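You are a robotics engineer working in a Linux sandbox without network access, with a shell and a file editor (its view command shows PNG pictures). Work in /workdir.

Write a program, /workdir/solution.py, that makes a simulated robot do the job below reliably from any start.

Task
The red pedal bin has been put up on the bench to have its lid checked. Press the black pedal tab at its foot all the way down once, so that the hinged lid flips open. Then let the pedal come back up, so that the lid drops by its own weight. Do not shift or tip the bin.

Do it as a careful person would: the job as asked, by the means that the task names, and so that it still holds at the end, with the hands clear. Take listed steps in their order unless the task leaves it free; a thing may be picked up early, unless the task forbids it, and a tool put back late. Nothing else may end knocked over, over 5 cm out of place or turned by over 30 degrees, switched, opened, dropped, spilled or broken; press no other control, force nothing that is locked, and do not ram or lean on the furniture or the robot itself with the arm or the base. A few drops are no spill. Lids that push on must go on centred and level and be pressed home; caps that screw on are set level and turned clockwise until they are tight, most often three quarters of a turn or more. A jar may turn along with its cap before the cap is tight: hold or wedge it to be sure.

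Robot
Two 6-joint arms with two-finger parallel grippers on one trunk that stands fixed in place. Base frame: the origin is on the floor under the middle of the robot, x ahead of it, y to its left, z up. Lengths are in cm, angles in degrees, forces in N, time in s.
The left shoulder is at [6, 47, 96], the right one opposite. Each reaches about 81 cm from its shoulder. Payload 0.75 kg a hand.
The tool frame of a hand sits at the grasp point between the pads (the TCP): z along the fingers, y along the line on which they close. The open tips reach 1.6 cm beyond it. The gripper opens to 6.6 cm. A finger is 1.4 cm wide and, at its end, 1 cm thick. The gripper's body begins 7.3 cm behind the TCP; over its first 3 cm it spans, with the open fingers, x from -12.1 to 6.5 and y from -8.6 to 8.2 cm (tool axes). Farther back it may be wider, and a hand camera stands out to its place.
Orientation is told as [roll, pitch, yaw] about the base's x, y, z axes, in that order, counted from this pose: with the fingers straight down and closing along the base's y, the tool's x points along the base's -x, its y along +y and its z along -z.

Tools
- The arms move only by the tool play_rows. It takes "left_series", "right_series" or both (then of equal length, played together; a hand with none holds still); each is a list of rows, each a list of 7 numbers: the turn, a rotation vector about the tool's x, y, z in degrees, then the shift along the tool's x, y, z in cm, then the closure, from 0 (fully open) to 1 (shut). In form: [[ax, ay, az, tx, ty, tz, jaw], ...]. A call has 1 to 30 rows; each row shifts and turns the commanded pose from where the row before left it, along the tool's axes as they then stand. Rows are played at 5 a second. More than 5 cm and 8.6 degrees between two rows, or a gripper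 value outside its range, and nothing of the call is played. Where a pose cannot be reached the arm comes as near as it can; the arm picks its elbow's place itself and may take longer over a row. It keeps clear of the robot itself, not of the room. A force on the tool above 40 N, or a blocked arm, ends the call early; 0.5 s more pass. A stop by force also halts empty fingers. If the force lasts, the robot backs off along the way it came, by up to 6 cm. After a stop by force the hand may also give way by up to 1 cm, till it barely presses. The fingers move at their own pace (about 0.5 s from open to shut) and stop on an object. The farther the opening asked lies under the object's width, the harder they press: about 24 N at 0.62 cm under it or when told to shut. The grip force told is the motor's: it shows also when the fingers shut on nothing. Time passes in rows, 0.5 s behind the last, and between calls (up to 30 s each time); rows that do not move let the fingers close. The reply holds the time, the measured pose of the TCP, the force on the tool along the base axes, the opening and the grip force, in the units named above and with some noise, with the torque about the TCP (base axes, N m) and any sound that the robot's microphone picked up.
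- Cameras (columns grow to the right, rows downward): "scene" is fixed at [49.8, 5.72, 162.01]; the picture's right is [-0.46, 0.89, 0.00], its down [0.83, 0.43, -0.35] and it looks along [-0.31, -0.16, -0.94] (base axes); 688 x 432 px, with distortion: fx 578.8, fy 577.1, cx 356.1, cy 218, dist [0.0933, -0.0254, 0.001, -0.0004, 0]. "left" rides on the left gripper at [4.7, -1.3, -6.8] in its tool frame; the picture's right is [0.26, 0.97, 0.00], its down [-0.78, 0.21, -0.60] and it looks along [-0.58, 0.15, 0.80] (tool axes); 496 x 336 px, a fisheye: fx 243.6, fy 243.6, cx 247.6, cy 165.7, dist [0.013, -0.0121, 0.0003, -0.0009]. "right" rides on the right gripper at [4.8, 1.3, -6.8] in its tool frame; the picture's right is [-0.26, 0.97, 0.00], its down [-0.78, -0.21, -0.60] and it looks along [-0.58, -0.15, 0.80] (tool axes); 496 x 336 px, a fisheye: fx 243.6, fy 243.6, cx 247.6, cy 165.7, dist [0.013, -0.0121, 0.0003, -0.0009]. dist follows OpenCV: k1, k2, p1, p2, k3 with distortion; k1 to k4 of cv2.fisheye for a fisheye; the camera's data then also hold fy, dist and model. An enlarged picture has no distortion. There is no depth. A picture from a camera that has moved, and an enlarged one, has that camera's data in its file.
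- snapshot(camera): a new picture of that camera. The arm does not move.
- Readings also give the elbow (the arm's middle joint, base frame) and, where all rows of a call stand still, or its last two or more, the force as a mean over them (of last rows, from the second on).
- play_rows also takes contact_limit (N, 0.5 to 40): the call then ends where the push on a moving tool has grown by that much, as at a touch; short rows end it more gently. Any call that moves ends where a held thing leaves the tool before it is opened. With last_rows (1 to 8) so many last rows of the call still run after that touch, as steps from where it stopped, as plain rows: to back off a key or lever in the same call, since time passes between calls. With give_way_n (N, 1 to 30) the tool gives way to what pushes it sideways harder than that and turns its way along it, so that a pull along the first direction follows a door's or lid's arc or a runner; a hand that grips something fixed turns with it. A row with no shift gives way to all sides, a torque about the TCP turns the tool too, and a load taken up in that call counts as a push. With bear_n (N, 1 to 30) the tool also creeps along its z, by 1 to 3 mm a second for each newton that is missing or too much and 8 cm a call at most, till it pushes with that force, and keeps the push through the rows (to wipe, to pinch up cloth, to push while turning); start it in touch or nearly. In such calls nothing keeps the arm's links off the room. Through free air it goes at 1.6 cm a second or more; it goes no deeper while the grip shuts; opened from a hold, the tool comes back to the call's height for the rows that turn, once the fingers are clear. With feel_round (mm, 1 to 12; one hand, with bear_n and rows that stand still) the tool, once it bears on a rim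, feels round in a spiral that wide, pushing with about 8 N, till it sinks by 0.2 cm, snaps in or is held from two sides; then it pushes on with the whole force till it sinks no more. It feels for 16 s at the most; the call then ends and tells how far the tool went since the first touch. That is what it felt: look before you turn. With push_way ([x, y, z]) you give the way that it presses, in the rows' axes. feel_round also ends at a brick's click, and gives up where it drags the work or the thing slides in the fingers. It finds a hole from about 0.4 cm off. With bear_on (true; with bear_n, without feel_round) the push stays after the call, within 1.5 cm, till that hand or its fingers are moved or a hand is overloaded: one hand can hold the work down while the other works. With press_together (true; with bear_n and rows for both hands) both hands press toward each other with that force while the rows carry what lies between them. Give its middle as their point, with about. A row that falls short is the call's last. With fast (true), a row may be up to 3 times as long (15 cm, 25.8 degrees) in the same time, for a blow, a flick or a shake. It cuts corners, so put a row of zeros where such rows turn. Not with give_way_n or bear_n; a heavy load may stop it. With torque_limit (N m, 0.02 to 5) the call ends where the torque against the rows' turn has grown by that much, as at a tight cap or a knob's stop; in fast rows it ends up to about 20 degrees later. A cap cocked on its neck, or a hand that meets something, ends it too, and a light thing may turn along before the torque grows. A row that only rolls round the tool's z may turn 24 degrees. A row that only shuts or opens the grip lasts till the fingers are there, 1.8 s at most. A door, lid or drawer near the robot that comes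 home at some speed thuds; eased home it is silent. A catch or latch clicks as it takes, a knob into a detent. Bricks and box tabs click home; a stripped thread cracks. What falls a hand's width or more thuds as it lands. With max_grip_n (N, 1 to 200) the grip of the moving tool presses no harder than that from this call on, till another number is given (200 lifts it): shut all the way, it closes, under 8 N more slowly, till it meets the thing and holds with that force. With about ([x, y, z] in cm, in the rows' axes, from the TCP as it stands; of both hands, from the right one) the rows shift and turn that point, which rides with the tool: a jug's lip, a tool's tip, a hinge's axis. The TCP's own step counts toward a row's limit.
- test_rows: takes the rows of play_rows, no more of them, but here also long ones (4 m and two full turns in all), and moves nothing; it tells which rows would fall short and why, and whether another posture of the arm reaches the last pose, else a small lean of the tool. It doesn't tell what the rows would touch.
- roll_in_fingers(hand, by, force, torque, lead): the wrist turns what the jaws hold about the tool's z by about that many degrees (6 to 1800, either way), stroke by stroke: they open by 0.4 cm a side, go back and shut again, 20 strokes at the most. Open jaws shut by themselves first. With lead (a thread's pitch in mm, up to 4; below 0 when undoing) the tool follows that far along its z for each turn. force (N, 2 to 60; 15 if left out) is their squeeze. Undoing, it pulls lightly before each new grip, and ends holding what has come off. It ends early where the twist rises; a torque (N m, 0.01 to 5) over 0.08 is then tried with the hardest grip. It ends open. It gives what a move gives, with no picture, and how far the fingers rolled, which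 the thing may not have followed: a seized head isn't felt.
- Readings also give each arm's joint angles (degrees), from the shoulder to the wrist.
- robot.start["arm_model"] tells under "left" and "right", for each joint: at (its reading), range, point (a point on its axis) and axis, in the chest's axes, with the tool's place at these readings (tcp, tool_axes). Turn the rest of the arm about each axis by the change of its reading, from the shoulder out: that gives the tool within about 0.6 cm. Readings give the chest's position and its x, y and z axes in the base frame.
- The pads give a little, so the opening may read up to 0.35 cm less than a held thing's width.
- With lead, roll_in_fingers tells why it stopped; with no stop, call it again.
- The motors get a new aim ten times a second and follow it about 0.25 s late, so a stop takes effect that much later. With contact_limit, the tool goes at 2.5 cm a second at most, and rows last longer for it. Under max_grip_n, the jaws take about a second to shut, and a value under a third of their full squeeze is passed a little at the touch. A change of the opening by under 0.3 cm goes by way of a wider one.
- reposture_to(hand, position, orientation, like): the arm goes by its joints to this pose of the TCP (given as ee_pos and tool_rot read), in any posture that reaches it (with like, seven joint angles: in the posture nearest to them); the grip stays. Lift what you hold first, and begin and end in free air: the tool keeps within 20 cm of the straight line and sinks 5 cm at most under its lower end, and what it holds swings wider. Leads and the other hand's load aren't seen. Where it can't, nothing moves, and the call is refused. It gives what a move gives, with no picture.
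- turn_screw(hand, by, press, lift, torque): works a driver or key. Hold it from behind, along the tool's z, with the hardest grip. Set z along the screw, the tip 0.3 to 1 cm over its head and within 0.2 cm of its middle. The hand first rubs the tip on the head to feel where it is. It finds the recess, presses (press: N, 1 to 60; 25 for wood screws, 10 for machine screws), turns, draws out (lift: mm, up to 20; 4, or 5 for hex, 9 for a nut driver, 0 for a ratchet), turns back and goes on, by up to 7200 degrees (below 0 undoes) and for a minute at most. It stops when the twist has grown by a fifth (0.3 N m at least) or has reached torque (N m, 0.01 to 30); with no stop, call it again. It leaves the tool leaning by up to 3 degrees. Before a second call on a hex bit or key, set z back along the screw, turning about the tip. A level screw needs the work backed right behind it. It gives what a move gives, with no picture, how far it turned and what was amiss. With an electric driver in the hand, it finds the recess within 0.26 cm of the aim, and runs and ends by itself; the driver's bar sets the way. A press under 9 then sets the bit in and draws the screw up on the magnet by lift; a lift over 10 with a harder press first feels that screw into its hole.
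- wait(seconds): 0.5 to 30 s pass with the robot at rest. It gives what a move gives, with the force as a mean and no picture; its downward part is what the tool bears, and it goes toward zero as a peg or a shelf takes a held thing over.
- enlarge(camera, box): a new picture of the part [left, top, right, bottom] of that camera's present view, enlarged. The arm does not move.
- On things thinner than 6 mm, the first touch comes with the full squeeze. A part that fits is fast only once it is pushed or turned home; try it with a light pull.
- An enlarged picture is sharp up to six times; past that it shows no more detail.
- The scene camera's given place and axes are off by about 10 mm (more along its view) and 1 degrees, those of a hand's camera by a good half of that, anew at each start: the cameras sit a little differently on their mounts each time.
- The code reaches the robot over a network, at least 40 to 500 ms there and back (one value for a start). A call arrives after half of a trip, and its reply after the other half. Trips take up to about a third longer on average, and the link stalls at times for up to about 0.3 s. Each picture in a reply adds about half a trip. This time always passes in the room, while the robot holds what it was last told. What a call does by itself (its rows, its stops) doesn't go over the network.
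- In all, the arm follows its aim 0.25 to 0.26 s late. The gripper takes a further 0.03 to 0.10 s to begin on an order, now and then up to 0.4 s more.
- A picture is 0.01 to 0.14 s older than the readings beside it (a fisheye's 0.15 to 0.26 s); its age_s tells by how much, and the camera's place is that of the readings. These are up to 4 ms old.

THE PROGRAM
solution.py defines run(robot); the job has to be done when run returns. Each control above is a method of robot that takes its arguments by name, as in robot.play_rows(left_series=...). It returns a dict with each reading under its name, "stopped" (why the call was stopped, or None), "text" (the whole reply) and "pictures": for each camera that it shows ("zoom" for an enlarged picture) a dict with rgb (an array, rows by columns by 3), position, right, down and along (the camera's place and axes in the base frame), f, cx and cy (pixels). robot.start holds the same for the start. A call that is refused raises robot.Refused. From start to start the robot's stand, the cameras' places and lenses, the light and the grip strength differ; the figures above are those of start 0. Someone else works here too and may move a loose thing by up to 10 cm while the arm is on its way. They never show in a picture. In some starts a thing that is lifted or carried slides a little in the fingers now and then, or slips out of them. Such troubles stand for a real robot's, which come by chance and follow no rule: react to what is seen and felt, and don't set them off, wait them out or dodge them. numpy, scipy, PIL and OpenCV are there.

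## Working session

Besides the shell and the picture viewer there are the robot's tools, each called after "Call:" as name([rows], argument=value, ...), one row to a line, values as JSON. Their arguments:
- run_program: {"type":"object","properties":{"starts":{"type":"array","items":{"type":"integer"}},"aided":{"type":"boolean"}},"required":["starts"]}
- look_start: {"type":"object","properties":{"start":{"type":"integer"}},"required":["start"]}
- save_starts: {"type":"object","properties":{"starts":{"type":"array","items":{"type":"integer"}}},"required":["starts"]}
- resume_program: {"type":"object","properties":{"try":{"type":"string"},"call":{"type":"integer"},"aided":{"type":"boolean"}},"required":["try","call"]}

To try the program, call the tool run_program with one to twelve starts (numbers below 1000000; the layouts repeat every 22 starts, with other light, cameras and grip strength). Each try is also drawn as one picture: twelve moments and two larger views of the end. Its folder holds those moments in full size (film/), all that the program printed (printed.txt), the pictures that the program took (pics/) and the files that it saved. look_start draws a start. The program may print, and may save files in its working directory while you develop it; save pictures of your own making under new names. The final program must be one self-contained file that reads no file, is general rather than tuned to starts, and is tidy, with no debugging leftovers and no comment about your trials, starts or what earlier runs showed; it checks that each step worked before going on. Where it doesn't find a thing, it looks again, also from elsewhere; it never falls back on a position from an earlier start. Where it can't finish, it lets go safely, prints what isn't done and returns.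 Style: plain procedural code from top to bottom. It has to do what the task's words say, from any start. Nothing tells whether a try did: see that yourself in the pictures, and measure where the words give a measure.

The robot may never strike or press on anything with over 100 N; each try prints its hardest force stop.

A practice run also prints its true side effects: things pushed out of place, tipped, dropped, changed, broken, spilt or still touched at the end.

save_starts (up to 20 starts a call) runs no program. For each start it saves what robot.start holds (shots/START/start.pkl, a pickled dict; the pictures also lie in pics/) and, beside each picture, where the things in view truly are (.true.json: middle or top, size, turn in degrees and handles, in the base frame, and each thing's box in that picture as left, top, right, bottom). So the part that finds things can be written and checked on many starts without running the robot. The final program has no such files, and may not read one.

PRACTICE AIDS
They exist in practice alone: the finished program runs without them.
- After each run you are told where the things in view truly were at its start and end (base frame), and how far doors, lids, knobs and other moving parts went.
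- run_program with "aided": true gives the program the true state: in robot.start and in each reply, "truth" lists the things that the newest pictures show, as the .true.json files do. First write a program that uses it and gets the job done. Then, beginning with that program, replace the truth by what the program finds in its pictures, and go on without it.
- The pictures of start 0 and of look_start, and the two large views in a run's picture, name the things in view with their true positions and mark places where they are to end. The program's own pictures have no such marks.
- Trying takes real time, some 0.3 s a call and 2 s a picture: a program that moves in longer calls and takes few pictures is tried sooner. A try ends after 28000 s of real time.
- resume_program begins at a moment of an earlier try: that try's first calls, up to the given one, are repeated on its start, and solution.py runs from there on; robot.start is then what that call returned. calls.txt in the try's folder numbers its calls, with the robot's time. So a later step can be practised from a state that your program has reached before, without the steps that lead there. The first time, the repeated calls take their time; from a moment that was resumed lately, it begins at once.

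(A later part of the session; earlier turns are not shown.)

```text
truly, parts that move: rag bin pedal turns from 0 (shut) to 6 (open) degrees: -0 at the start, -0 to 6.5 on the way, -0 at the end; rag bin lid turns from 0 (shut) to 94 (open) degrees: -0 at the start, -0 to 40.4 on the way, -0 at the end
0.42 88.01] err [ 0.12 -0.33  1.43] F [3.3, -5.3, 10.9] None [(' pedal', 0.0, [48.0, 0.0, 85.9]), ('', -90.0, [63.0, 0.0, 99.2]), (' lid', -0.0, [62.9, 0.0, 118.3])] 
dz-2 t 24.4 p [46.79  0.38 87.97] err [ 0.25 -0.47  1.89] F [4.2, -5.9, 13.2] None [(' pedal', 0.0, [48.0, 0.0, 85.9]), ('', -90.0, [63.0, 0.0, 99.2]), (' lid', 0.5, [62.9, 0.0, 118.4])] 
dz-2.5 t 25.5 p [46.82  0.37 87.91] err [ 0.36 -0.57  2.33] F [1.7, -4.0, 15.2] None [(' pedal', 0.2, [48.0, 0.0, 85.8]), ('', -90.0, [63.0, 0.0, 99.2]), (' lid', 1.9, [62.9, 0.0, 118.7])] 
dz-3 t 26.7 p [46.82  0.37 87.77] err [ 0.44 -0.66  2.69] F [1.8, -4.4, 15.6] None [(' pedal', 0.4, [48.0, 0.0, 85.7]), ('', -90.0, [63.0, 0.0, 99.2]), (' lid', 4.6, [63.1, 0.0, 119.3])] 
dz-3.5 t 27.8 p [46.83  0.4  87.67] err [ 0.51 -0.71  3.09] F [0.7, -2.0, 17.2] None [(' pedal', 0.7, [48.0, 0.0, 85.6]), ('', -90.0, [63.0, 0.0, 99.2]), (' lid', 7.4, [63.2, 0.0, 119.9])] 
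dz-4 t 29.0 p [46.8   0.4  87.45] err [ 0.56 -0.79  3.37] F [1.7, -1.4, 18.1] None [(' pedal', 1.2, [48.0, 0.0, 85.4]), ('', -90.0, [63.0, 0.0, 99.2]), (' lid', 12.4, [63.5, 0.0, 121.0])] 
dz-4.5 t 30.2 p [46.78  0.4  86.97] err [ 0.58 -0.84  3.39] F [2.8, -4.0, 18.8] None [(' pedal', 2.3, [48.0, 0.0, 84.9]), ('', -90.0, [63.0, 0.0, 99.2]), (' lid', 23.7, [64.5, 0.0, 123.3])] 
dz-5 t 31.3 p [46.8   0.4  86.29] err [ 0.61 -0.85  3.21] F [4.6, -5.1, 16.2] None [(' pedal', 3.9, [48.0, 0.0, 84.3]), ('', -90.0, [63.0, 0.0, 99.2]), (' lid', 40.4, [66.8, 0.0, 126.1])] 
dz-5.5 t 32.5 p [46.83  0.46 85.36] err [ 0.61 -0.75  2.78] F [1.4, -2.7, 11.8] None [(' pedal', 6.0, [48.1, 0.0, 83.3]), ('', -90.0, [63.0, 0.0, 99.2])] 
dz-6 t 33.6 p [46.82  0.46 85.09] err [ 0.52 -0.66  3.01] F [-7.4, 9.4, 17.3] None [(' pedal', 6.5, [48.1, 0.0, 83.1]), ('', -90.0, [63.0, 0.0, 99.2])] 
dz-6.5 t 34.8 p [46.88  0.39 85.1 ] err [ 0.62 -0.78  3.52] F [-5.6, 7.7, 20.9] None [(' pedal', 6.5, [48.2, -0.1, 83.1]), ('', -90.0, [63.0, 0.0, 99.2])] 
unload t 37.9 p [46.76  0.48 85.13] err [ 0.1  -0.23  1.05] F [-8.9, 9.1, 4.1] None [(' pedal', 6.5, [48.2, -0.1, 83.1]), ('', -90.0, [63.1, 0.0, 99.2])] 
up t 44.4 p [46.31  1.03 89.1 ] err [-0.35  0.32 -2.48] F [-1.5, 1.3, -11.1] None [(' pedal', -0.0, [48.1, -0.1, 85.9]), ('', -90.0, [63.1, 0.0, 99.2]), (' lid', -0.0, [62.9, 0.0, 118.3])] THUD
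view t 46.0 p [ 40.82   6.8  102.32] err [ 0.31 -0.15 -1.08] F [12.5, -13.4, 0.7] None [(' pedal', -0.0, [48.1, -0.1, 85.9]), ('', -90.0, [63.1, 0.0, 99.2]), (' lid', -0.0, [62.9, 0.0, 118.3])]

start 9: the program ran to its end; ended at 42 s after 33 calls; force stops 0; side effects: none; picture: runs/005_start9/film.png
truly, at the start (base frame, cm): rag bin pedal middle [43.0, -5.0, 85.9], turned to -0.0 degrees (shut 0.0, open 6.0); rag bin middle [58.0, -5.0, 99.2], turned -90.0 degrees; rag bin lid middle [57.9, -5.0, 118.3], turned to -0.0 degrees (shut 0.0, open 94.0)
truly, at the end (base frame, cm): rag bin pedal middle [43.0, -5.0, 85.9], turned to -0.0 degrees (shut 0.0, open 6.0); rag bin middle [58.0, -5.0, 99.2], turned -90.0 degrees; rag bin lid middle [57.9, -5.0, 118.3], turned to -0.0 degrees (shut 0.0, open 94.0)
truly, parts that move: rag bin pedal turns from 0 (shut) to 6 (open) degrees: -0 at the start, -0 to 6.5 on the way, -0 at the end; rag bin lid turns from 0 (shut) to 94 (open) degrees: -0 at the start, -0 to 40.1 on the way, -0 at the end
 88.23] err [0.09 0.24 0.65] F [-0.2, 3.8, 5.6] None [(' pedal', -0.0, [43.0, -5.0, 85.9]), ('', -90.0, [58.0, -5.0, 99.2]), (' lid', -0.0, [57.9, -5.0, 118.3])] 
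dz-1 t 21.2 p [41.48 -4.76 87.89] err [0.1  0.23 0.81] F [0.5, 5.7, 9.8] None [(' pedal', 0.0, [43.0, -5.0, 85.9]), ('', -90.0, [58.0, -5.0, 99.2]), (' lid', -0.0, [57.9, -5.0, 118.3])] 
dz-1.5 t 22.4 p [41.51 -4.74 87.87] err [0.16 0.29 1.29] F [-1.1, 5.7, 11.6] None [(' pedal', 0.0, [43.0, -5.0, 85.9]), ('', -90.0, [58.0, -5.0, 99.2]), (' lid', -0.0, [57.9, -5.0, 118.3])] 
dz-2 t 23.6 p [41.52 -4.74 87.8 ] err [0.25 0.39 1.72] F [-2.4, 5.0, 15.9] None [(' pedal', 0.1, [43.0, -5.0, 85.8]), ('', -90.0, [58.0, -5.0, 99.2]), (' lid', 1.5, [57.9, -5.0, 118.7])] 
dz-2.5 t 24.8 p [41.5  -4.73 87.62] err [0.31 0.48 2.04] F [-2.1, 3.4, 17.2] None [(' pedal', 0.6, [43.0, -5.0, 85.7]), ('', -90.0, [58.0, -5.0, 99.2]), (' lid', 5.8, [58.1, -5.0, 119.6])] 
dz-3 t 25.9 p [41.52 -4.75 87.35] err [0.38 0.53 2.27] F [-4.3, 1.7, 17.8] None [(' pedal', 1.1, [43.0, -5.0, 85.4]), ('', -90.0, [58.0, -5.0, 99.2]), (' lid', 12.0, [58.5, -5.0, 120.9])] 
dz-3.5 t 27.1 p [41.49 -4.75 86.9 ] err [0.4  0.58 2.32] F [-0.7, 3.8, 17.4] None [(' pedal', 2.2, [43.0, -5.0, 85.0]), ('', -90.0, [58.0, -5.0, 99.2]), (' lid', 23.0, [59.5, -5.0, 123.1])] 
dz-4 t 28.3 p [41.5  -4.75 86.2 ] err [0.41 0.59 2.12] F [-2.8, 0.4, 14.6] None [(' pedal', 3.8, [43.0, -5.0, 84.3]), ('', -90.0, [58.0, -5.0, 99.2]), (' lid', 39.6, [61.7, -5.0, 126.0])] 
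dz-4.5 t 29.4 p [41.56 -4.75 85.28] err [0.44 0.55 1.7 ] F [-2.0, -2.0, 11.9] None [(' pedal', 5.9, [43.1, -5.0, 83.4]), ('', -90.0, [58.0, -5.0, 99.2])] 
dz-5 t 30.6 p [41.59 -4.76 85.03] err [0.4  0.45 1.95] F [-4.3, -2.1, 16.1] None [(' pedal', 6.5, [43.1, -5.0, 83.1]), ('', -90.0, [58.0, -5.0, 99.2])] 
dz-5.5 t 31.8 p [41.61 -4.73 85.01] err [0.46 0.53 2.43] F [-6.8, -6.5, 21.1] None [(' pedal', 6.5, [43.2, -5.0, 83.1]), ('', -90.0, [58.0, -5.0, 99.2])] 
unload t 34.9 p [41.46 -4.8  85.05] err [ 0.09  0.2  -0.03] F [-1.8, -3.6, 1.4] None [(' pedal', 6.5, [43.2, -5.0, 83.1]), ('', -90.0, [58.0, -5.0, 99.2])] 
up t 40.7 p [41.15 -5.29 89.31] err [-0.22 -0.29 -2.27] F [-1.0, -1.7, -9.5] None [(' pedal', -0.0, [43.0, -5.0, 85.9]), ('', -90.0, [58.0, -5.0, 99.2]), (' lid', -0.0, [57.9, -5.0, 118.3])] THUD
view t 42.2 p [ 32.76  -5.05 101.55] err [ 0.06 -0.05 -1.85] F [0.6, -1.5, -9.4] None [(' pedal', -0.0, [43.0, -5.0, 85.9]), ('', -90.0, [58.0, -5.0, 99.2]), (' lid', -0.0, [57.9, -5.0, 118.3])]

start 10: the program ran to its end; ended at 46 s after 33 calls; force stops 0; side effects: none; picture: runs/005_start10/film.png
truly, at the start (base frame, cm): rag bin pedal middle [48.0, -5.0, 85.9], turned to -0.0 degrees (shut 0.0, open 6.0); rag bin lid middle [62.9, -5.0, 118.3], turned to -0.0 degrees (shut 0.0, open 94.0); rag bin middle [63.0, -5.0, 99.2], turned -90.0 degrees
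truly, at the end (base frame, cm): rag bin pedal middle [48.0, -5.0, 85.9], turned to -0.0 degrees (shut 0.0, open 6.0); rag bin middle [63.0, -5.0, 99.2], turned -90.0 degrees; rag bin lid middle [62.9, -5.0, 118.3], turned to -0.0 degrees (shut 0.0, open 94.0)
truly, parts that move: rag bin pedal turns from 0 (shut) to 6 (open) degrees: -0 at the start, -0 to 6.5 on the way, -0 at the end; rag bin lid turns from 0 (shut) to 94 (open) degrees: -0 at the start, -0 to 29.4 on the way, -0 at the end
[46.53 -5.17 88.42] err [0.09 0.22 0.84] F [1.0, 1.8, 5.9] None [(' pedal', -0.0, [48.0, -5.0, 85.9]), ('', -90.0, [63.0, -5.0, 99.2]), (' lid', -0.0, [62.9, -5.0, 118.3])] 
dz-1 t 23.4 p [46.58 -5.15 88.19] err [0.16 0.26 1.11] F [-0.8, -0.3, 7.8] None [(' pedal', 0.0, [48.0, -5.0, 85.9]), ('', -90.0, [63.0, -5.0, 99.2]), (' lid', -0.0, [62.9, -5.0, 118.3])] 
dz-1.5 t 24.6 p [46.63 -5.11 88.17] err [0.26 0.35 1.59] F [0.0, 0.9, 12.1] None [(' pedal', 0.0, [48.0, -5.0, 85.9]), ('', -90.0, [63.0, -5.0, 99.2]), (' lid', -0.0, [62.9, -5.0, 118.3])] 
dz-2 t 25.9 p [46.66 -5.04 88.13] err [0.38 0.51 2.05] F [1.5, 5.4, 14.5] None [(' pedal', 0.1, [48.0, -5.0, 85.9]), ('', -90.0, [63.0, -5.0, 99.2]), (' lid', 0.8, [62.9, -5.0, 118.5])] 
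dz-2.5 t 27.2 p [46.63 -5.04 87.98] err [0.43 0.6  2.4 ] F [2.9, 3.7, 14.6] None [(' pedal', 0.4, [48.0, -5.0, 85.7]), ('', -90.0, [63.0, -5.0, 99.2]), (' lid', 4.4, [63.0, -5.0, 119.3])] 
dz-3 t 28.5 p [46.62 -5.05 87.86] err [0.49 0.66 2.78] F [-1.7, 1.2, 18.5] None [(' pedal', 0.7, [48.0, -5.0, 85.6]), ('', -90.0, [63.0, -5.0, 99.2]), (' lid', 6.9, [63.2, -5.0, 119.8])] 
dz-3.5 t 29.8 p [46.6  -5.06 87.53] err [0.54 0.72 2.95] F [0.3, 1.6, 18.3] None [(' pedal', 1.3, [48.0, -5.0, 85.3]), ('', -90.0, [63.0, -5.0, 99.2]), (' lid', 14.1, [63.6, -5.0, 121.3])] 
dz-4 t 31.0 p [46.58 -5.04 86.9 ] err [0.55 0.78 2.82] F [-1.0, 1.1, 17.4] None [(' pedal', 2.8, [48.0, -5.0, 84.7]), ('', -90.0, [63.0, -5.0, 99.2]), (' lid', 29.4, [65.2, -5.0, 124.3])] 
dz-4.5 t 32.3 p [46.61 -5.05 86.21] err [0.56 0.74 2.63] F [1.2, 2.7, 13.2] None [(' pedal', 4.4, [48.1, -5.0, 84.0]), ('', -90.0, [63.0, -5.0, 99.2])] 
dz-5 t 33.6 p [46.61 -5.04 85.31] err [0.52 0.72 2.23] F [2.9, 5.1, 11.7] None [(' pedal', 6.4, [48.1, -5.0, 83.1]), ('', -90.0, [63.0, -5.0, 99.2])] 
dz-5.5 t 34.8 p [46.63 -5.06 85.27] err [0.47 0.62 2.69] F [-6.3, -6.2, 19.9] None [(' pedal', 6.5, [48.1, -5.0, 83.1]), ('', -90.0, [63.0, -5.0, 99.2])] 
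unload t 38.5 p [46.5  -5.18 85.33] err [0.05 0.21 0.25] F [-1.6, -1.4, 1.2] None [(' pedal', 6.5, [48.1, -5.0, 83.1]), ('', -90.0, [63.0, -5.0, 99.2])] 
up t 44.3 p [46.16 -5.71 89.4 ] err [-0.29 -0.32 -2.18] F [-0.7, -0.4, -9.1] None [(' pedal', -0.0, [48.0, -5.0, 85.9]), ('', -90.0, [63.0, -5.0, 99.2]), (' lid', -0.0, [62.9, -5.0, 118.3])] THUD
view t 46.0 p [ 38.72  -8.7  102.43] err [ 0.29  0.05 -0.97] F [9.1, 12.8, 0.4] None [(' pedal', -0.0, [48.0, -5.0, 85.9]), ('', -90.0, [63.0, -5.0, 99.2]), (' lid', -0.0, [62.9, -5.0, 118.3])]

start 11: the program ran to its end; ended at 55 s after 34 calls; force stops 0; side effects: none; picture: runs/005_start11/film.png
truly, at the start (base frame, cm): rag bin pedal middle [48.0, 0.0, 85.9], turned to -0.0 degrees (shut 0.0, open 6.0); rag bin middle [63.0, 0.0, 99.2], turned -90.0 degrees; rag bin lid middle [62.9, 0.0, 118.3], turned to -0.0 degrees (shut 0.0, open 94.0)
truly, at the end (base frame, cm): rag bin pedal middle [48.0, 0.0, 85.9], turned to -0.0 degrees (shut 0.0, open 6.0); rag bin middle [63.0, 0.0, 99.2], turned -90.0 degrees; rag bin lid middle [62.9, 0.0, 118.3], turned to -0.0 degrees (shut 0.0, open 94.0); oiling sponge middle [50.5, -50.0, 83.6]
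truly, parts that move: rag bin pedal turns from 0 (shut) to 6 (open) degrees: -0 at the start, -0 to 6.5 on the way, -0 at the end; rag bin lid turns from 0 (shut) to 94 (open) degrees: -0 at the start, -0 to 37.1 on the way, -0 at the end
 -0.12 88.21] err [ 0.21 -0.08  1.13] F [-3.9, 6.2, 7.2] None [(' pedal', 0.0, [48.0, 0.0, 85.9]), ('', -90.0, [63.0, 0.0, 99.2]), (' lid', -0.0, [62.9, 0.0, 118.3])] 
dz-1.5 t 27.8 p [46.64 -0.16 88.19] err [ 0.32 -0.22  1.61] F [4.8, -11.6, 12.2] None [(' pedal', 0.0, [48.0, 0.0, 85.9]), ('', -90.0, [63.0, 0.0, 99.2]), (' lid', 0.0, [62.9, 0.0, 118.3])] 
dz-2 t 29.3 p [46.68 -0.18 88.09] err [ 0.45 -0.34  2.01] F [4.8, -11.4, 13.7] None [(' pedal', 0.2, [48.0, 0.0, 85.8]), ('', -90.0, [63.0, 0.0, 99.2]), (' lid', 2.5, [63.0, 0.0, 118.9])] 
dz-2.5 t 30.7 p [46.66 -0.18 87.81] err [ 0.5  -0.42  2.23] F [2.6, -9.0, 14.4] None [(' pedal', 0.8, [48.0, 0.0, 85.6]), ('', -90.0, [63.0, 0.0, 99.2]), (' lid', 8.2, [63.2, 0.0, 120.1])] 
dz-3 t 32.2 p [46.67 -0.16 87.64] err [ 0.54 -0.45  2.56] F [5.0, -10.0, 15.0] None [(' pedal', 1.3, [48.0, 0.0, 85.4]), ('', -90.0, [63.0, 0.0, 99.2]), (' lid', 13.2, [63.6, 0.0, 121.2])] 
dz-3.5 t 33.6 p [46.65 -0.15 87.37] err [ 0.58 -0.5   2.79] F [3.6, -8.0, 16.3] None [(' pedal', 1.8, [48.0, 0.0, 85.1]), ('', -90.0, [63.0, 0.0, 99.2]), (' lid', 18.7, [64.0, 0.0, 122.3])] 
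dz-4 t 35.0 p [46.65 -0.17 87.17] err [ 0.62 -0.57  3.09] F [4.0, -6.9, 16.5] None [(' pedal', 2.3, [48.0, 0.0, 84.9]), ('', -90.0, [63.0, 0.0, 99.2]), (' lid', 24.3, [64.6, 0.0, 123.4])] 
dz-4.5 t 36.6 p [46.65 -0.14 86.69] err [ 0.68 -0.6   3.11] F [4.6, -7.8, 15.2] None [(' pedal', 3.4, [48.0, 0.0, 84.5]), ('', -90.0, [63.0, 0.0, 99.2]), (' lid', 35.5, [66.1, 0.0, 125.4])] 
dz-5 t 38.0 p [46.69 -0.13 85.85] err [ 0.72 -0.6   2.77] F [2.1, -2.7, 12.7] None [(' pedal', 5.4, [48.1, 0.0, 83.6]), ('', -90.0, [63.0, 0.0, 99.2])] 
dz-5.5 t 39.5 p [46.62 -0.06 85.3 ] err [ 0.59 -0.46  2.72] F [-2.6, 5.1, 15.0] None [(' pedal', 6.5, [48.1, 0.0, 83.1]), ('', -90.0, [63.0, 0.0, 99.2])] 
dz-6 t 40.9 p [46.64 -0.07 85.29] err [ 0.6  -0.46  3.21] F [-6.6, 6.3, 18.9] None [(' pedal', 6.5, [48.1, 0.0, 83.1]), ('', -90.0, [63.0, 0.0, 99.2])] 
unload t 45.5 p [46.57 -0.07 85.35] err [ 0.2  -0.07  0.77] F [-11.7, 18.7, 3.9] None [(' pedal', 6.4, [48.1, 0.0, 83.2]), ('', -90.0, [63.0, 0.0, 99.2])] 
up t 51.9 p [46.22  0.27 89.17] err [-0.15  0.27 -2.41] F [-0.3, 1.4, -6.9] None [(' pedal', -0.0, [48.0, 0.0, 85.9]), ('', -90.0, [63.0, 0.0, 99.2]), (' lid', -0.0, [62.9, 0.0, 118.3])] THUD
view t 53.8 p [ 37.65  -0.34 101.24] err [-0.05 -0.34 -2.16] F [0.8, 1.1, -7.8] None [(' pedal', -0.0, [48.0, 0.0, 85.9]), ('', -90.0, [63.0, 0.0, 99.2]), (' lid', -0.0, [62.9, 0.0, 118.3])]

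start 12: the program ran to its end; ended at 50 s after 34 calls; force stops 0; side effects: none; picture: runs/005_start12/film.png
truly, at the start (base frame, cm): rag bin pedal middle [48.0, -5.0, 85.9], turned to -0.0 degrees (shut 0.0, open 6.0); rag bin lid middle [62.9, -5.0, 118.3], turned to -0.0 degrees (shut 0.0, open 94.0); rag bin middle [63.0, -5.0, 99.2], turned -90.0 degrees
truly, at the end (base frame, cm): rag bin pedal middle [48.0, -5.0, 85.9], turned to -0.0 degrees (shut 0.0, open 6.0); rag bin middle [63.0, -5.0, 99.2], turned -90.0 degrees; rag bin lid middle [62.9, -5.0, 118.3], turned to -0.0 degrees (shut 0.0, open 94.0)
truly, parts that move: rag bin pedal turns from 0 (shut) to 6 (open) degrees: -0 at the start, -0 to 6.5 on the way, -0 at the end; rag bin lid turns from 0 (shut) to 94 (open) degrees: -0 at the start, -0 to 34.3 on the way, -0 at the end
[46.75 -5.39 88.15] err [0.1  0.34 1.07] F [2.5, 1.6, 7.6] None [(' pedal', 0.0, [48.0, -5.0, 85.9]), ('', -90.0, [63.0, -5.0, 99.2]), (' lid', -0.0, [62.9, -5.0, 118.3])] 
dz-1.5 t 26.1 p [46.81 -5.36 88.13] err [0.22 0.42 1.55] F [0.8, 0.2, 10.8] None [(' pedal', 0.0, [48.0, -5.0, 85.9]), ('', -90.0, [63.0, -5.0, 99.2]), (' lid', -0.0, [62.9, -5.0, 118.3])] 
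dz-2 t 27.4 p [46.88 -5.32 88.11] err [0.38 0.56 2.03] F [0.7, 1.3, 14.5] None [(' pedal', 0.0, [48.0, -5.0, 85.9]), ('', -90.0, [63.0, -5.0, 99.2]), (' lid', 0.1, [62.9, -5.0, 118.3])] 
dz-2.5 t 28.7 p [46.94 -5.3  88.04] err [0.53 0.67 2.46] F [0.4, 0.7, 16.6] None [(' pedal', 0.1, [48.0, -5.0, 85.8]), ('', -90.0, [63.0, -5.0, 99.2]), (' lid', 1.3, [62.9, -5.0, 118.6])] 
dz-3 t 30.0 p [46.91 -5.33 87.96] err [0.58 0.72 2.88] F [0.2, -0.9, 18.7] None [(' pedal', 0.3, [48.0, -5.0, 85.8]), ('', -90.0, [63.0, -5.0, 99.2]), (' lid', 3.3, [63.0, -5.0, 119.0])] 
dz-3.5 t 31.3 p [46.92 -5.36 87.8 ] err [0.67 0.77 3.22] F [2.4, 1.9, 18.1] None [(' pedal', 0.7, [48.0, -5.0, 85.6]), ('', -90.0, [63.0, -5.0, 99.2]), (' lid', 7.2, [63.2, -5.0, 119.9])] 
dz-4 t 32.6 p [46.92 -5.36 87.36] err [0.74 0.84 3.28] F [2.0, 1.3, 18.4] None [(' pedal', 1.6, [48.0, -5.0, 85.2]), ('', -90.0, [63.0, -5.0, 99.2]), (' lid', 17.2, [63.9, -5.0, 122.0])] 
dz-4.5 t 33.9 p [46.93 -5.38 86.73] err [0.76 0.83 3.15] F [4.2, 2.8, 17.5] None [(' pedal', 3.1, [48.0, -5.0, 84.6]), ('', -90.0, [63.0, -5.0, 99.2]), (' lid', 32.7, [65.7, -5.0, 124.9])] 
dz-5 t 35.2 p [46.97 -5.4  85.89] err [0.77 0.78 2.81] F [6.5, 5.1, 14.8] None [(' pedal', 5.0, [48.1, -5.0, 83.8]), ('', -90.0, [63.0, -5.0, 99.2])] 
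dz-5.5 t 36.5 p [46.92 -5.46 85.22] err [0.66 0.66 2.64] F [-3.1, -4.8, 15.5] None [(' pedal', 6.5, [48.1, -5.0, 83.1]), ('', -90.0, [63.0, -5.0, 99.2])] 
dz-6 t 37.8 p [46.96 -5.43 85.2 ] err [0.67 0.66 3.12] F [-3.5, -3.9, 22.0] None [(' pedal', 6.5, [48.1, -5.0, 83.1]), ('', -90.0, [63.0, -5.0, 99.2])] 
unload t 41.5 p [46.81 -5.47 85.23] err [0.15 0.24 0.65] F [-5.2, -3.7, 3.2] None [(' pedal', 6.5, [48.1, -5.0, 83.1]), ('', -90.0, [63.0, -5.0, 99.2])] 
up t 47.8 p [46.31 -6.   89.3 ] err [-0.35 -0.29 -2.28] F [-0.2, -1.2, -9.5] None [(' pedal', -0.0, [48.0, -5.0, 85.9]), ('', -90.0, [63.0, -5.0, 99.2]), (' lid', -0.0, [62.9, -5.0, 118.3])] THUD
view t 49.5 p [ 40.75 -11.74 102.23] err [ 0.24  0.21 -1.17] F [10.1, 11.1, -0.3] None [(' pedal', -0.0, [48.0, -5.0, 85.9]), ('', -90.0, [63.0, -5.0, 99.2]), (' lid', -0.0, [62.9, -5.0, 118.3])]
```

```bash
cd /workdir; ls runs/005_start2/pics runs/005_start0/pics | head -60; grep -h worker runs/005*/printed.txt; cat > mont2.py <<'E'
import glob,numpy as np,cv2,sys
from PIL import Image
def mont(files,out,cols):
    ims=[]
    for f in files:
        im=np.array(Image.open(f).convert('RGB'));cv2.putText(im,f.split('/')[1][4:]+' '+f.split('/')[-1][:-4],(5,20),0,0.6,(0,255,255),2);ims.append(im)
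    while len(ims)%cols: ims.append(ims[0]*0)
    Image.fromarray(np.vstack([np.hstack(ims[k:k+cols]) for k in range(0,len(ims),cols)])).save(out)
if __name__=='__main__':
  fs=[]
  for s in [0,2,4,5,6]:
    f=sorted(x for x in glob.glob(f'runs/005_start{s}/pics/*.png') if '000_' not in x and 'scene' not in x)
    fs+= [f[0],f[2],f[3],f[5]]
  mont(fs,'pics/v.png',4)
  fs=[]
  for s in [0,2,4,5,6,8]:
    f=sorted(x for x in glob.glob(f'runs/005_start{s}/pics/*.png') if '000_' not in x and 'scene' not in x)
    fs+= [f[1],f[4]]
  mont(fs,'pics/o.png',4)
E
python3 mont2.py
```

```text
runs/005_start0/pics:
000_left.json
000_left.png
000_right.json
000_right.png
000_scene.json
000_scene.png
009_right.json
009_right.png
010_left.json
010_left.png
012_right.json
012_right.png
014_right.json
014_right.png
033_left.json
033_left.png
034_right.json
034_right.png
035_scene.json
035_scene.png
040_left.json
040_left.png

runs/005_start2/pics:
000_left.json
000_left.png
000_right.json
000_right.png
000_scene.json
000_scene.png
009_left.json
009_left.png
010_right.json
010_right.png
012_left.json
012_left.png
014_left.json
014_left.png
037_right.json
037_right.png
038_left.json
038_left.png
039_scene.json
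039_scene.png
worker right yaw 22
worker right yaw 22
worker left yaw 0
worker right yaw 44
worker left yaw -44
worker right yaw 44
worker right yaw 0
worker left yaw -44
worker right yaw 44
worker right yaw 44
worker left yaw -44
worker right yaw 0
```

View /workdir/pics/v.png

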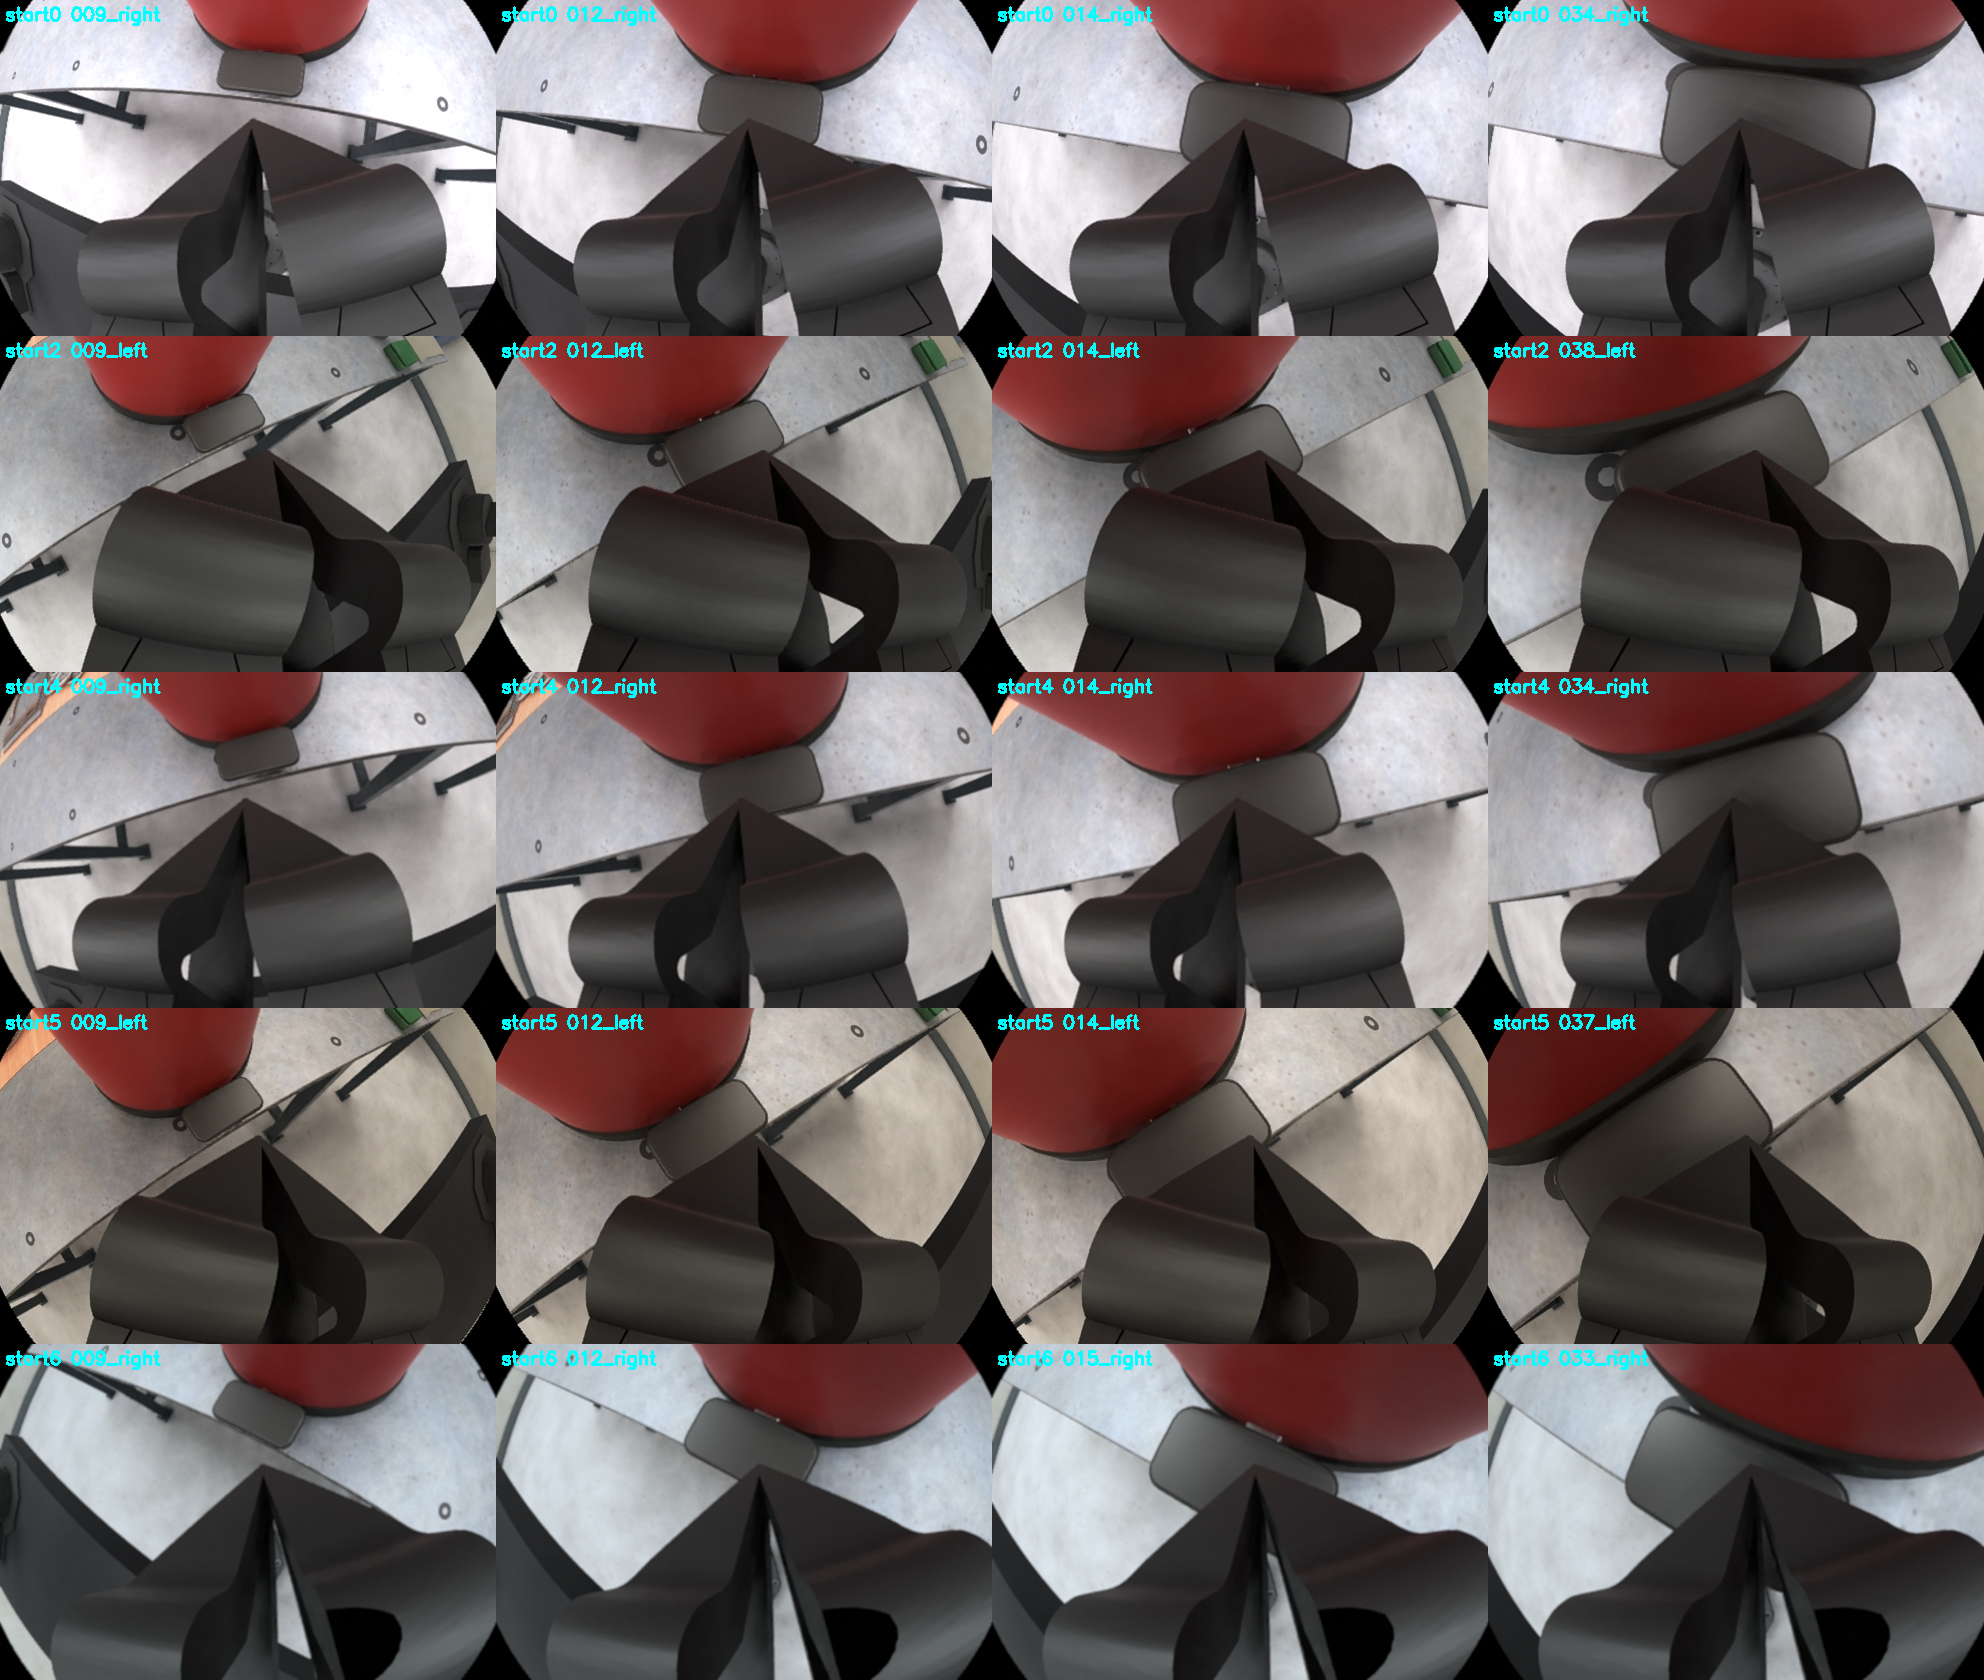

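View /workdir/pics/o.png

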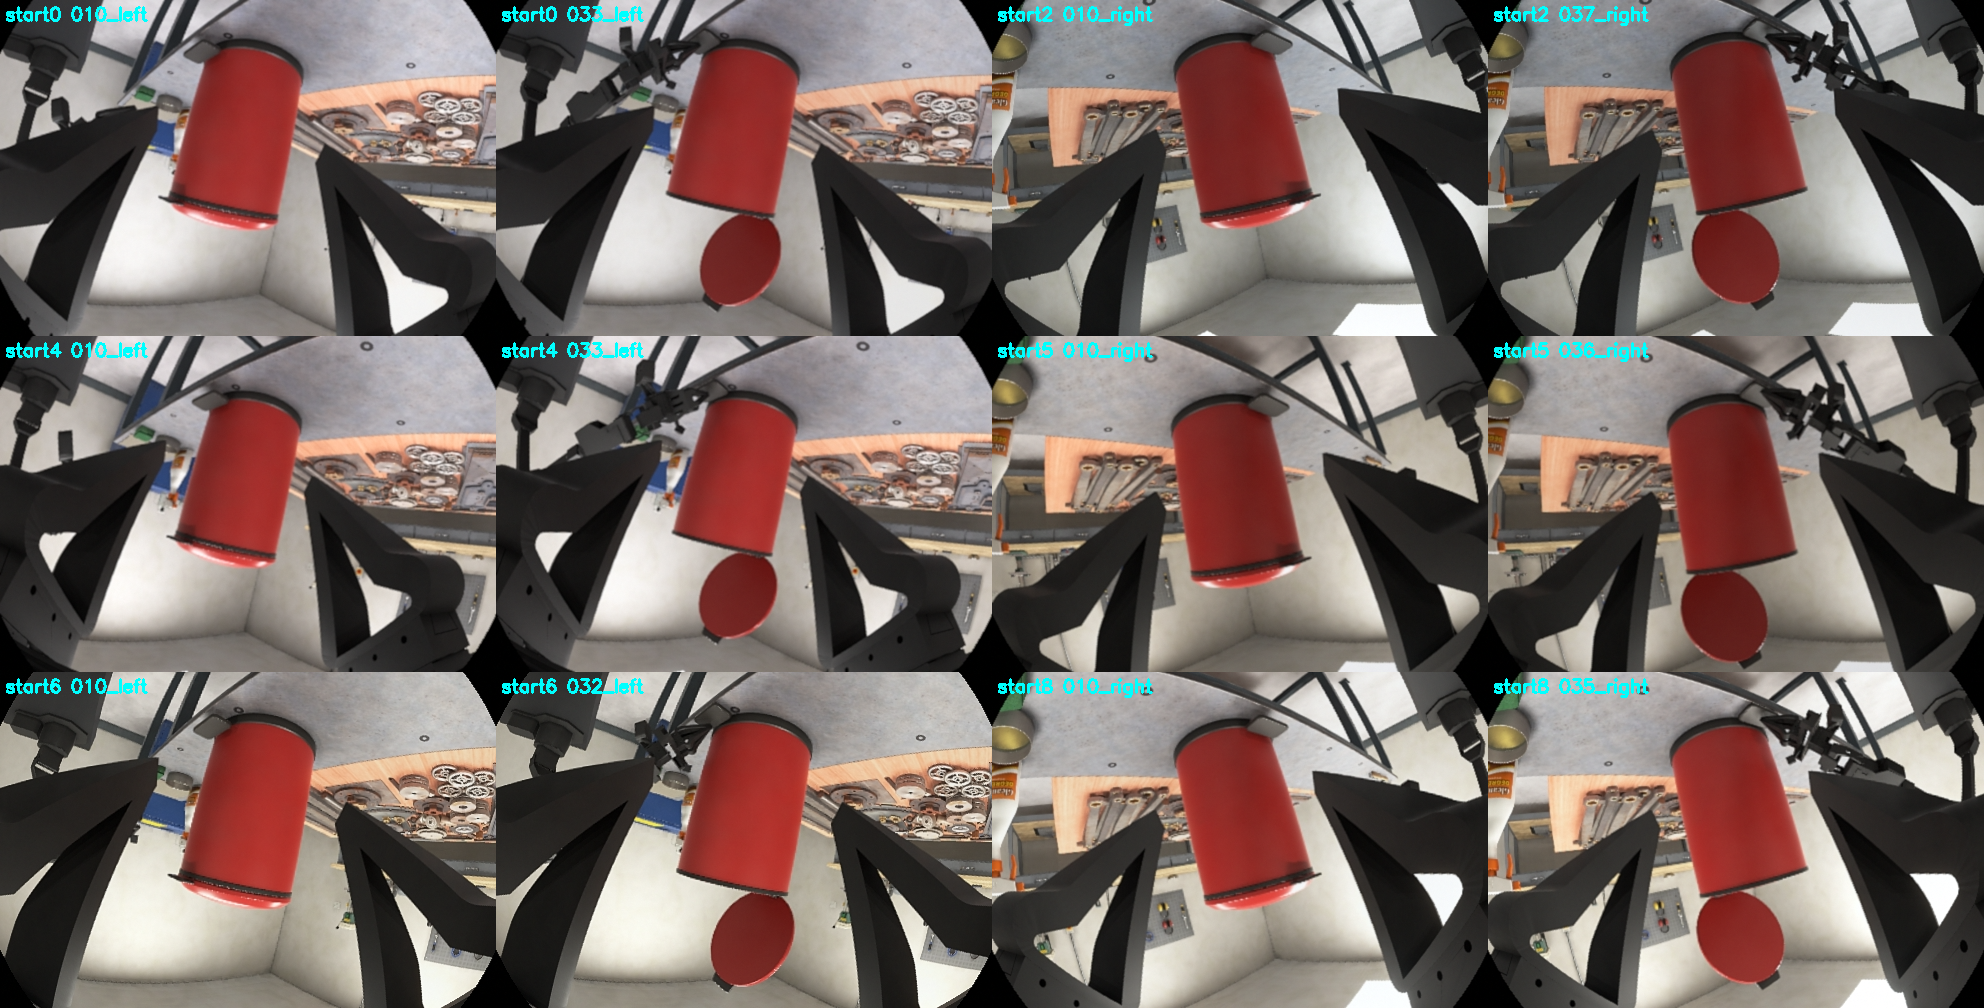

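```bash
cd /workdir; cat > vis.py <<'E'
import numpy as np,cv2,json,pickle,glob
from PIL import Image
def load(f):
    p={k:(np.array(v) if isinstance(v,list) else v) for k,v in json.load(open(f[:-4]+'.json')).items()}
    p['rgb']=np.array(Image.open(f).convert('RGB'));return p
def project(p,X):
    c=(np.asarray(X,float)-p['position'])@np.array([p['right'],p['down'],p['along']]).T
    k=p['dist']
    if p['model']=='fisheye':
        r=np.hypot(c[...,0],c[...,1])+1e-9;t=np.arctan2(r,c[...,2])
        s=t*(1+k[0]*t**2+k[1]*t**4+k[2]*t**6+k[3]*t**8)/r
        x,y=c[...,0]*s,c[...,1]*s
    else:
        a,b=c[...,0]/c[...,2],c[...,1]/c[...,2];q=a*a+b*b
        s=1+k[0]*q+k[1]*q*q+k[4]*q**3
        x=a*s+2*k[2]*a*b+k[3]*(q+2*a*a);y=b*s+k[2]*(q+2*b*b)+2*k[3]*a*b
    return np.stack([p['f']*x+p['cx'],p['fy']*y+p['cy']],-1)
E
cat > cal.py <<'E'
from vis import *
ims=[]
for i in [1,2,4,7,8,10,12,17,19,20,5,13]:
    p=load(f'shots/{i}/pics/000_scene.png')
    T={t['name']:t for t in json.load(open(f'shots/{i}/pics/000_scene.true.json'))['things']}
    c=np.array(T['rag bin pedal']['centre'])
    g=np.arange(-8,8,.04);X=np.stack(np.broadcast_arrays(c[0]-g[:,None],c[1]-g[None,:],86.4),-1)
    uv=project(p,X).astype(np.float32)
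    im=cv2.remap(p['rgb'],uv[...,0],uv[...,1],cv2.INTER_CUBIC)
    for k in range(0,400,25):
        im[k,::5]=(0,255,255);im[::5,k]=(0,255,255)
    cv2.putText(im,str(i),(5,20),0,.6,(255,255,0),2)
    ims.append(im)
Image.fromarray(np.vstack([np.hstack(ims[k:k+4]) for k in range(0,12,4)])).save('pics/c.png')
E
python3 cal.py
```

```text
(no output)
```

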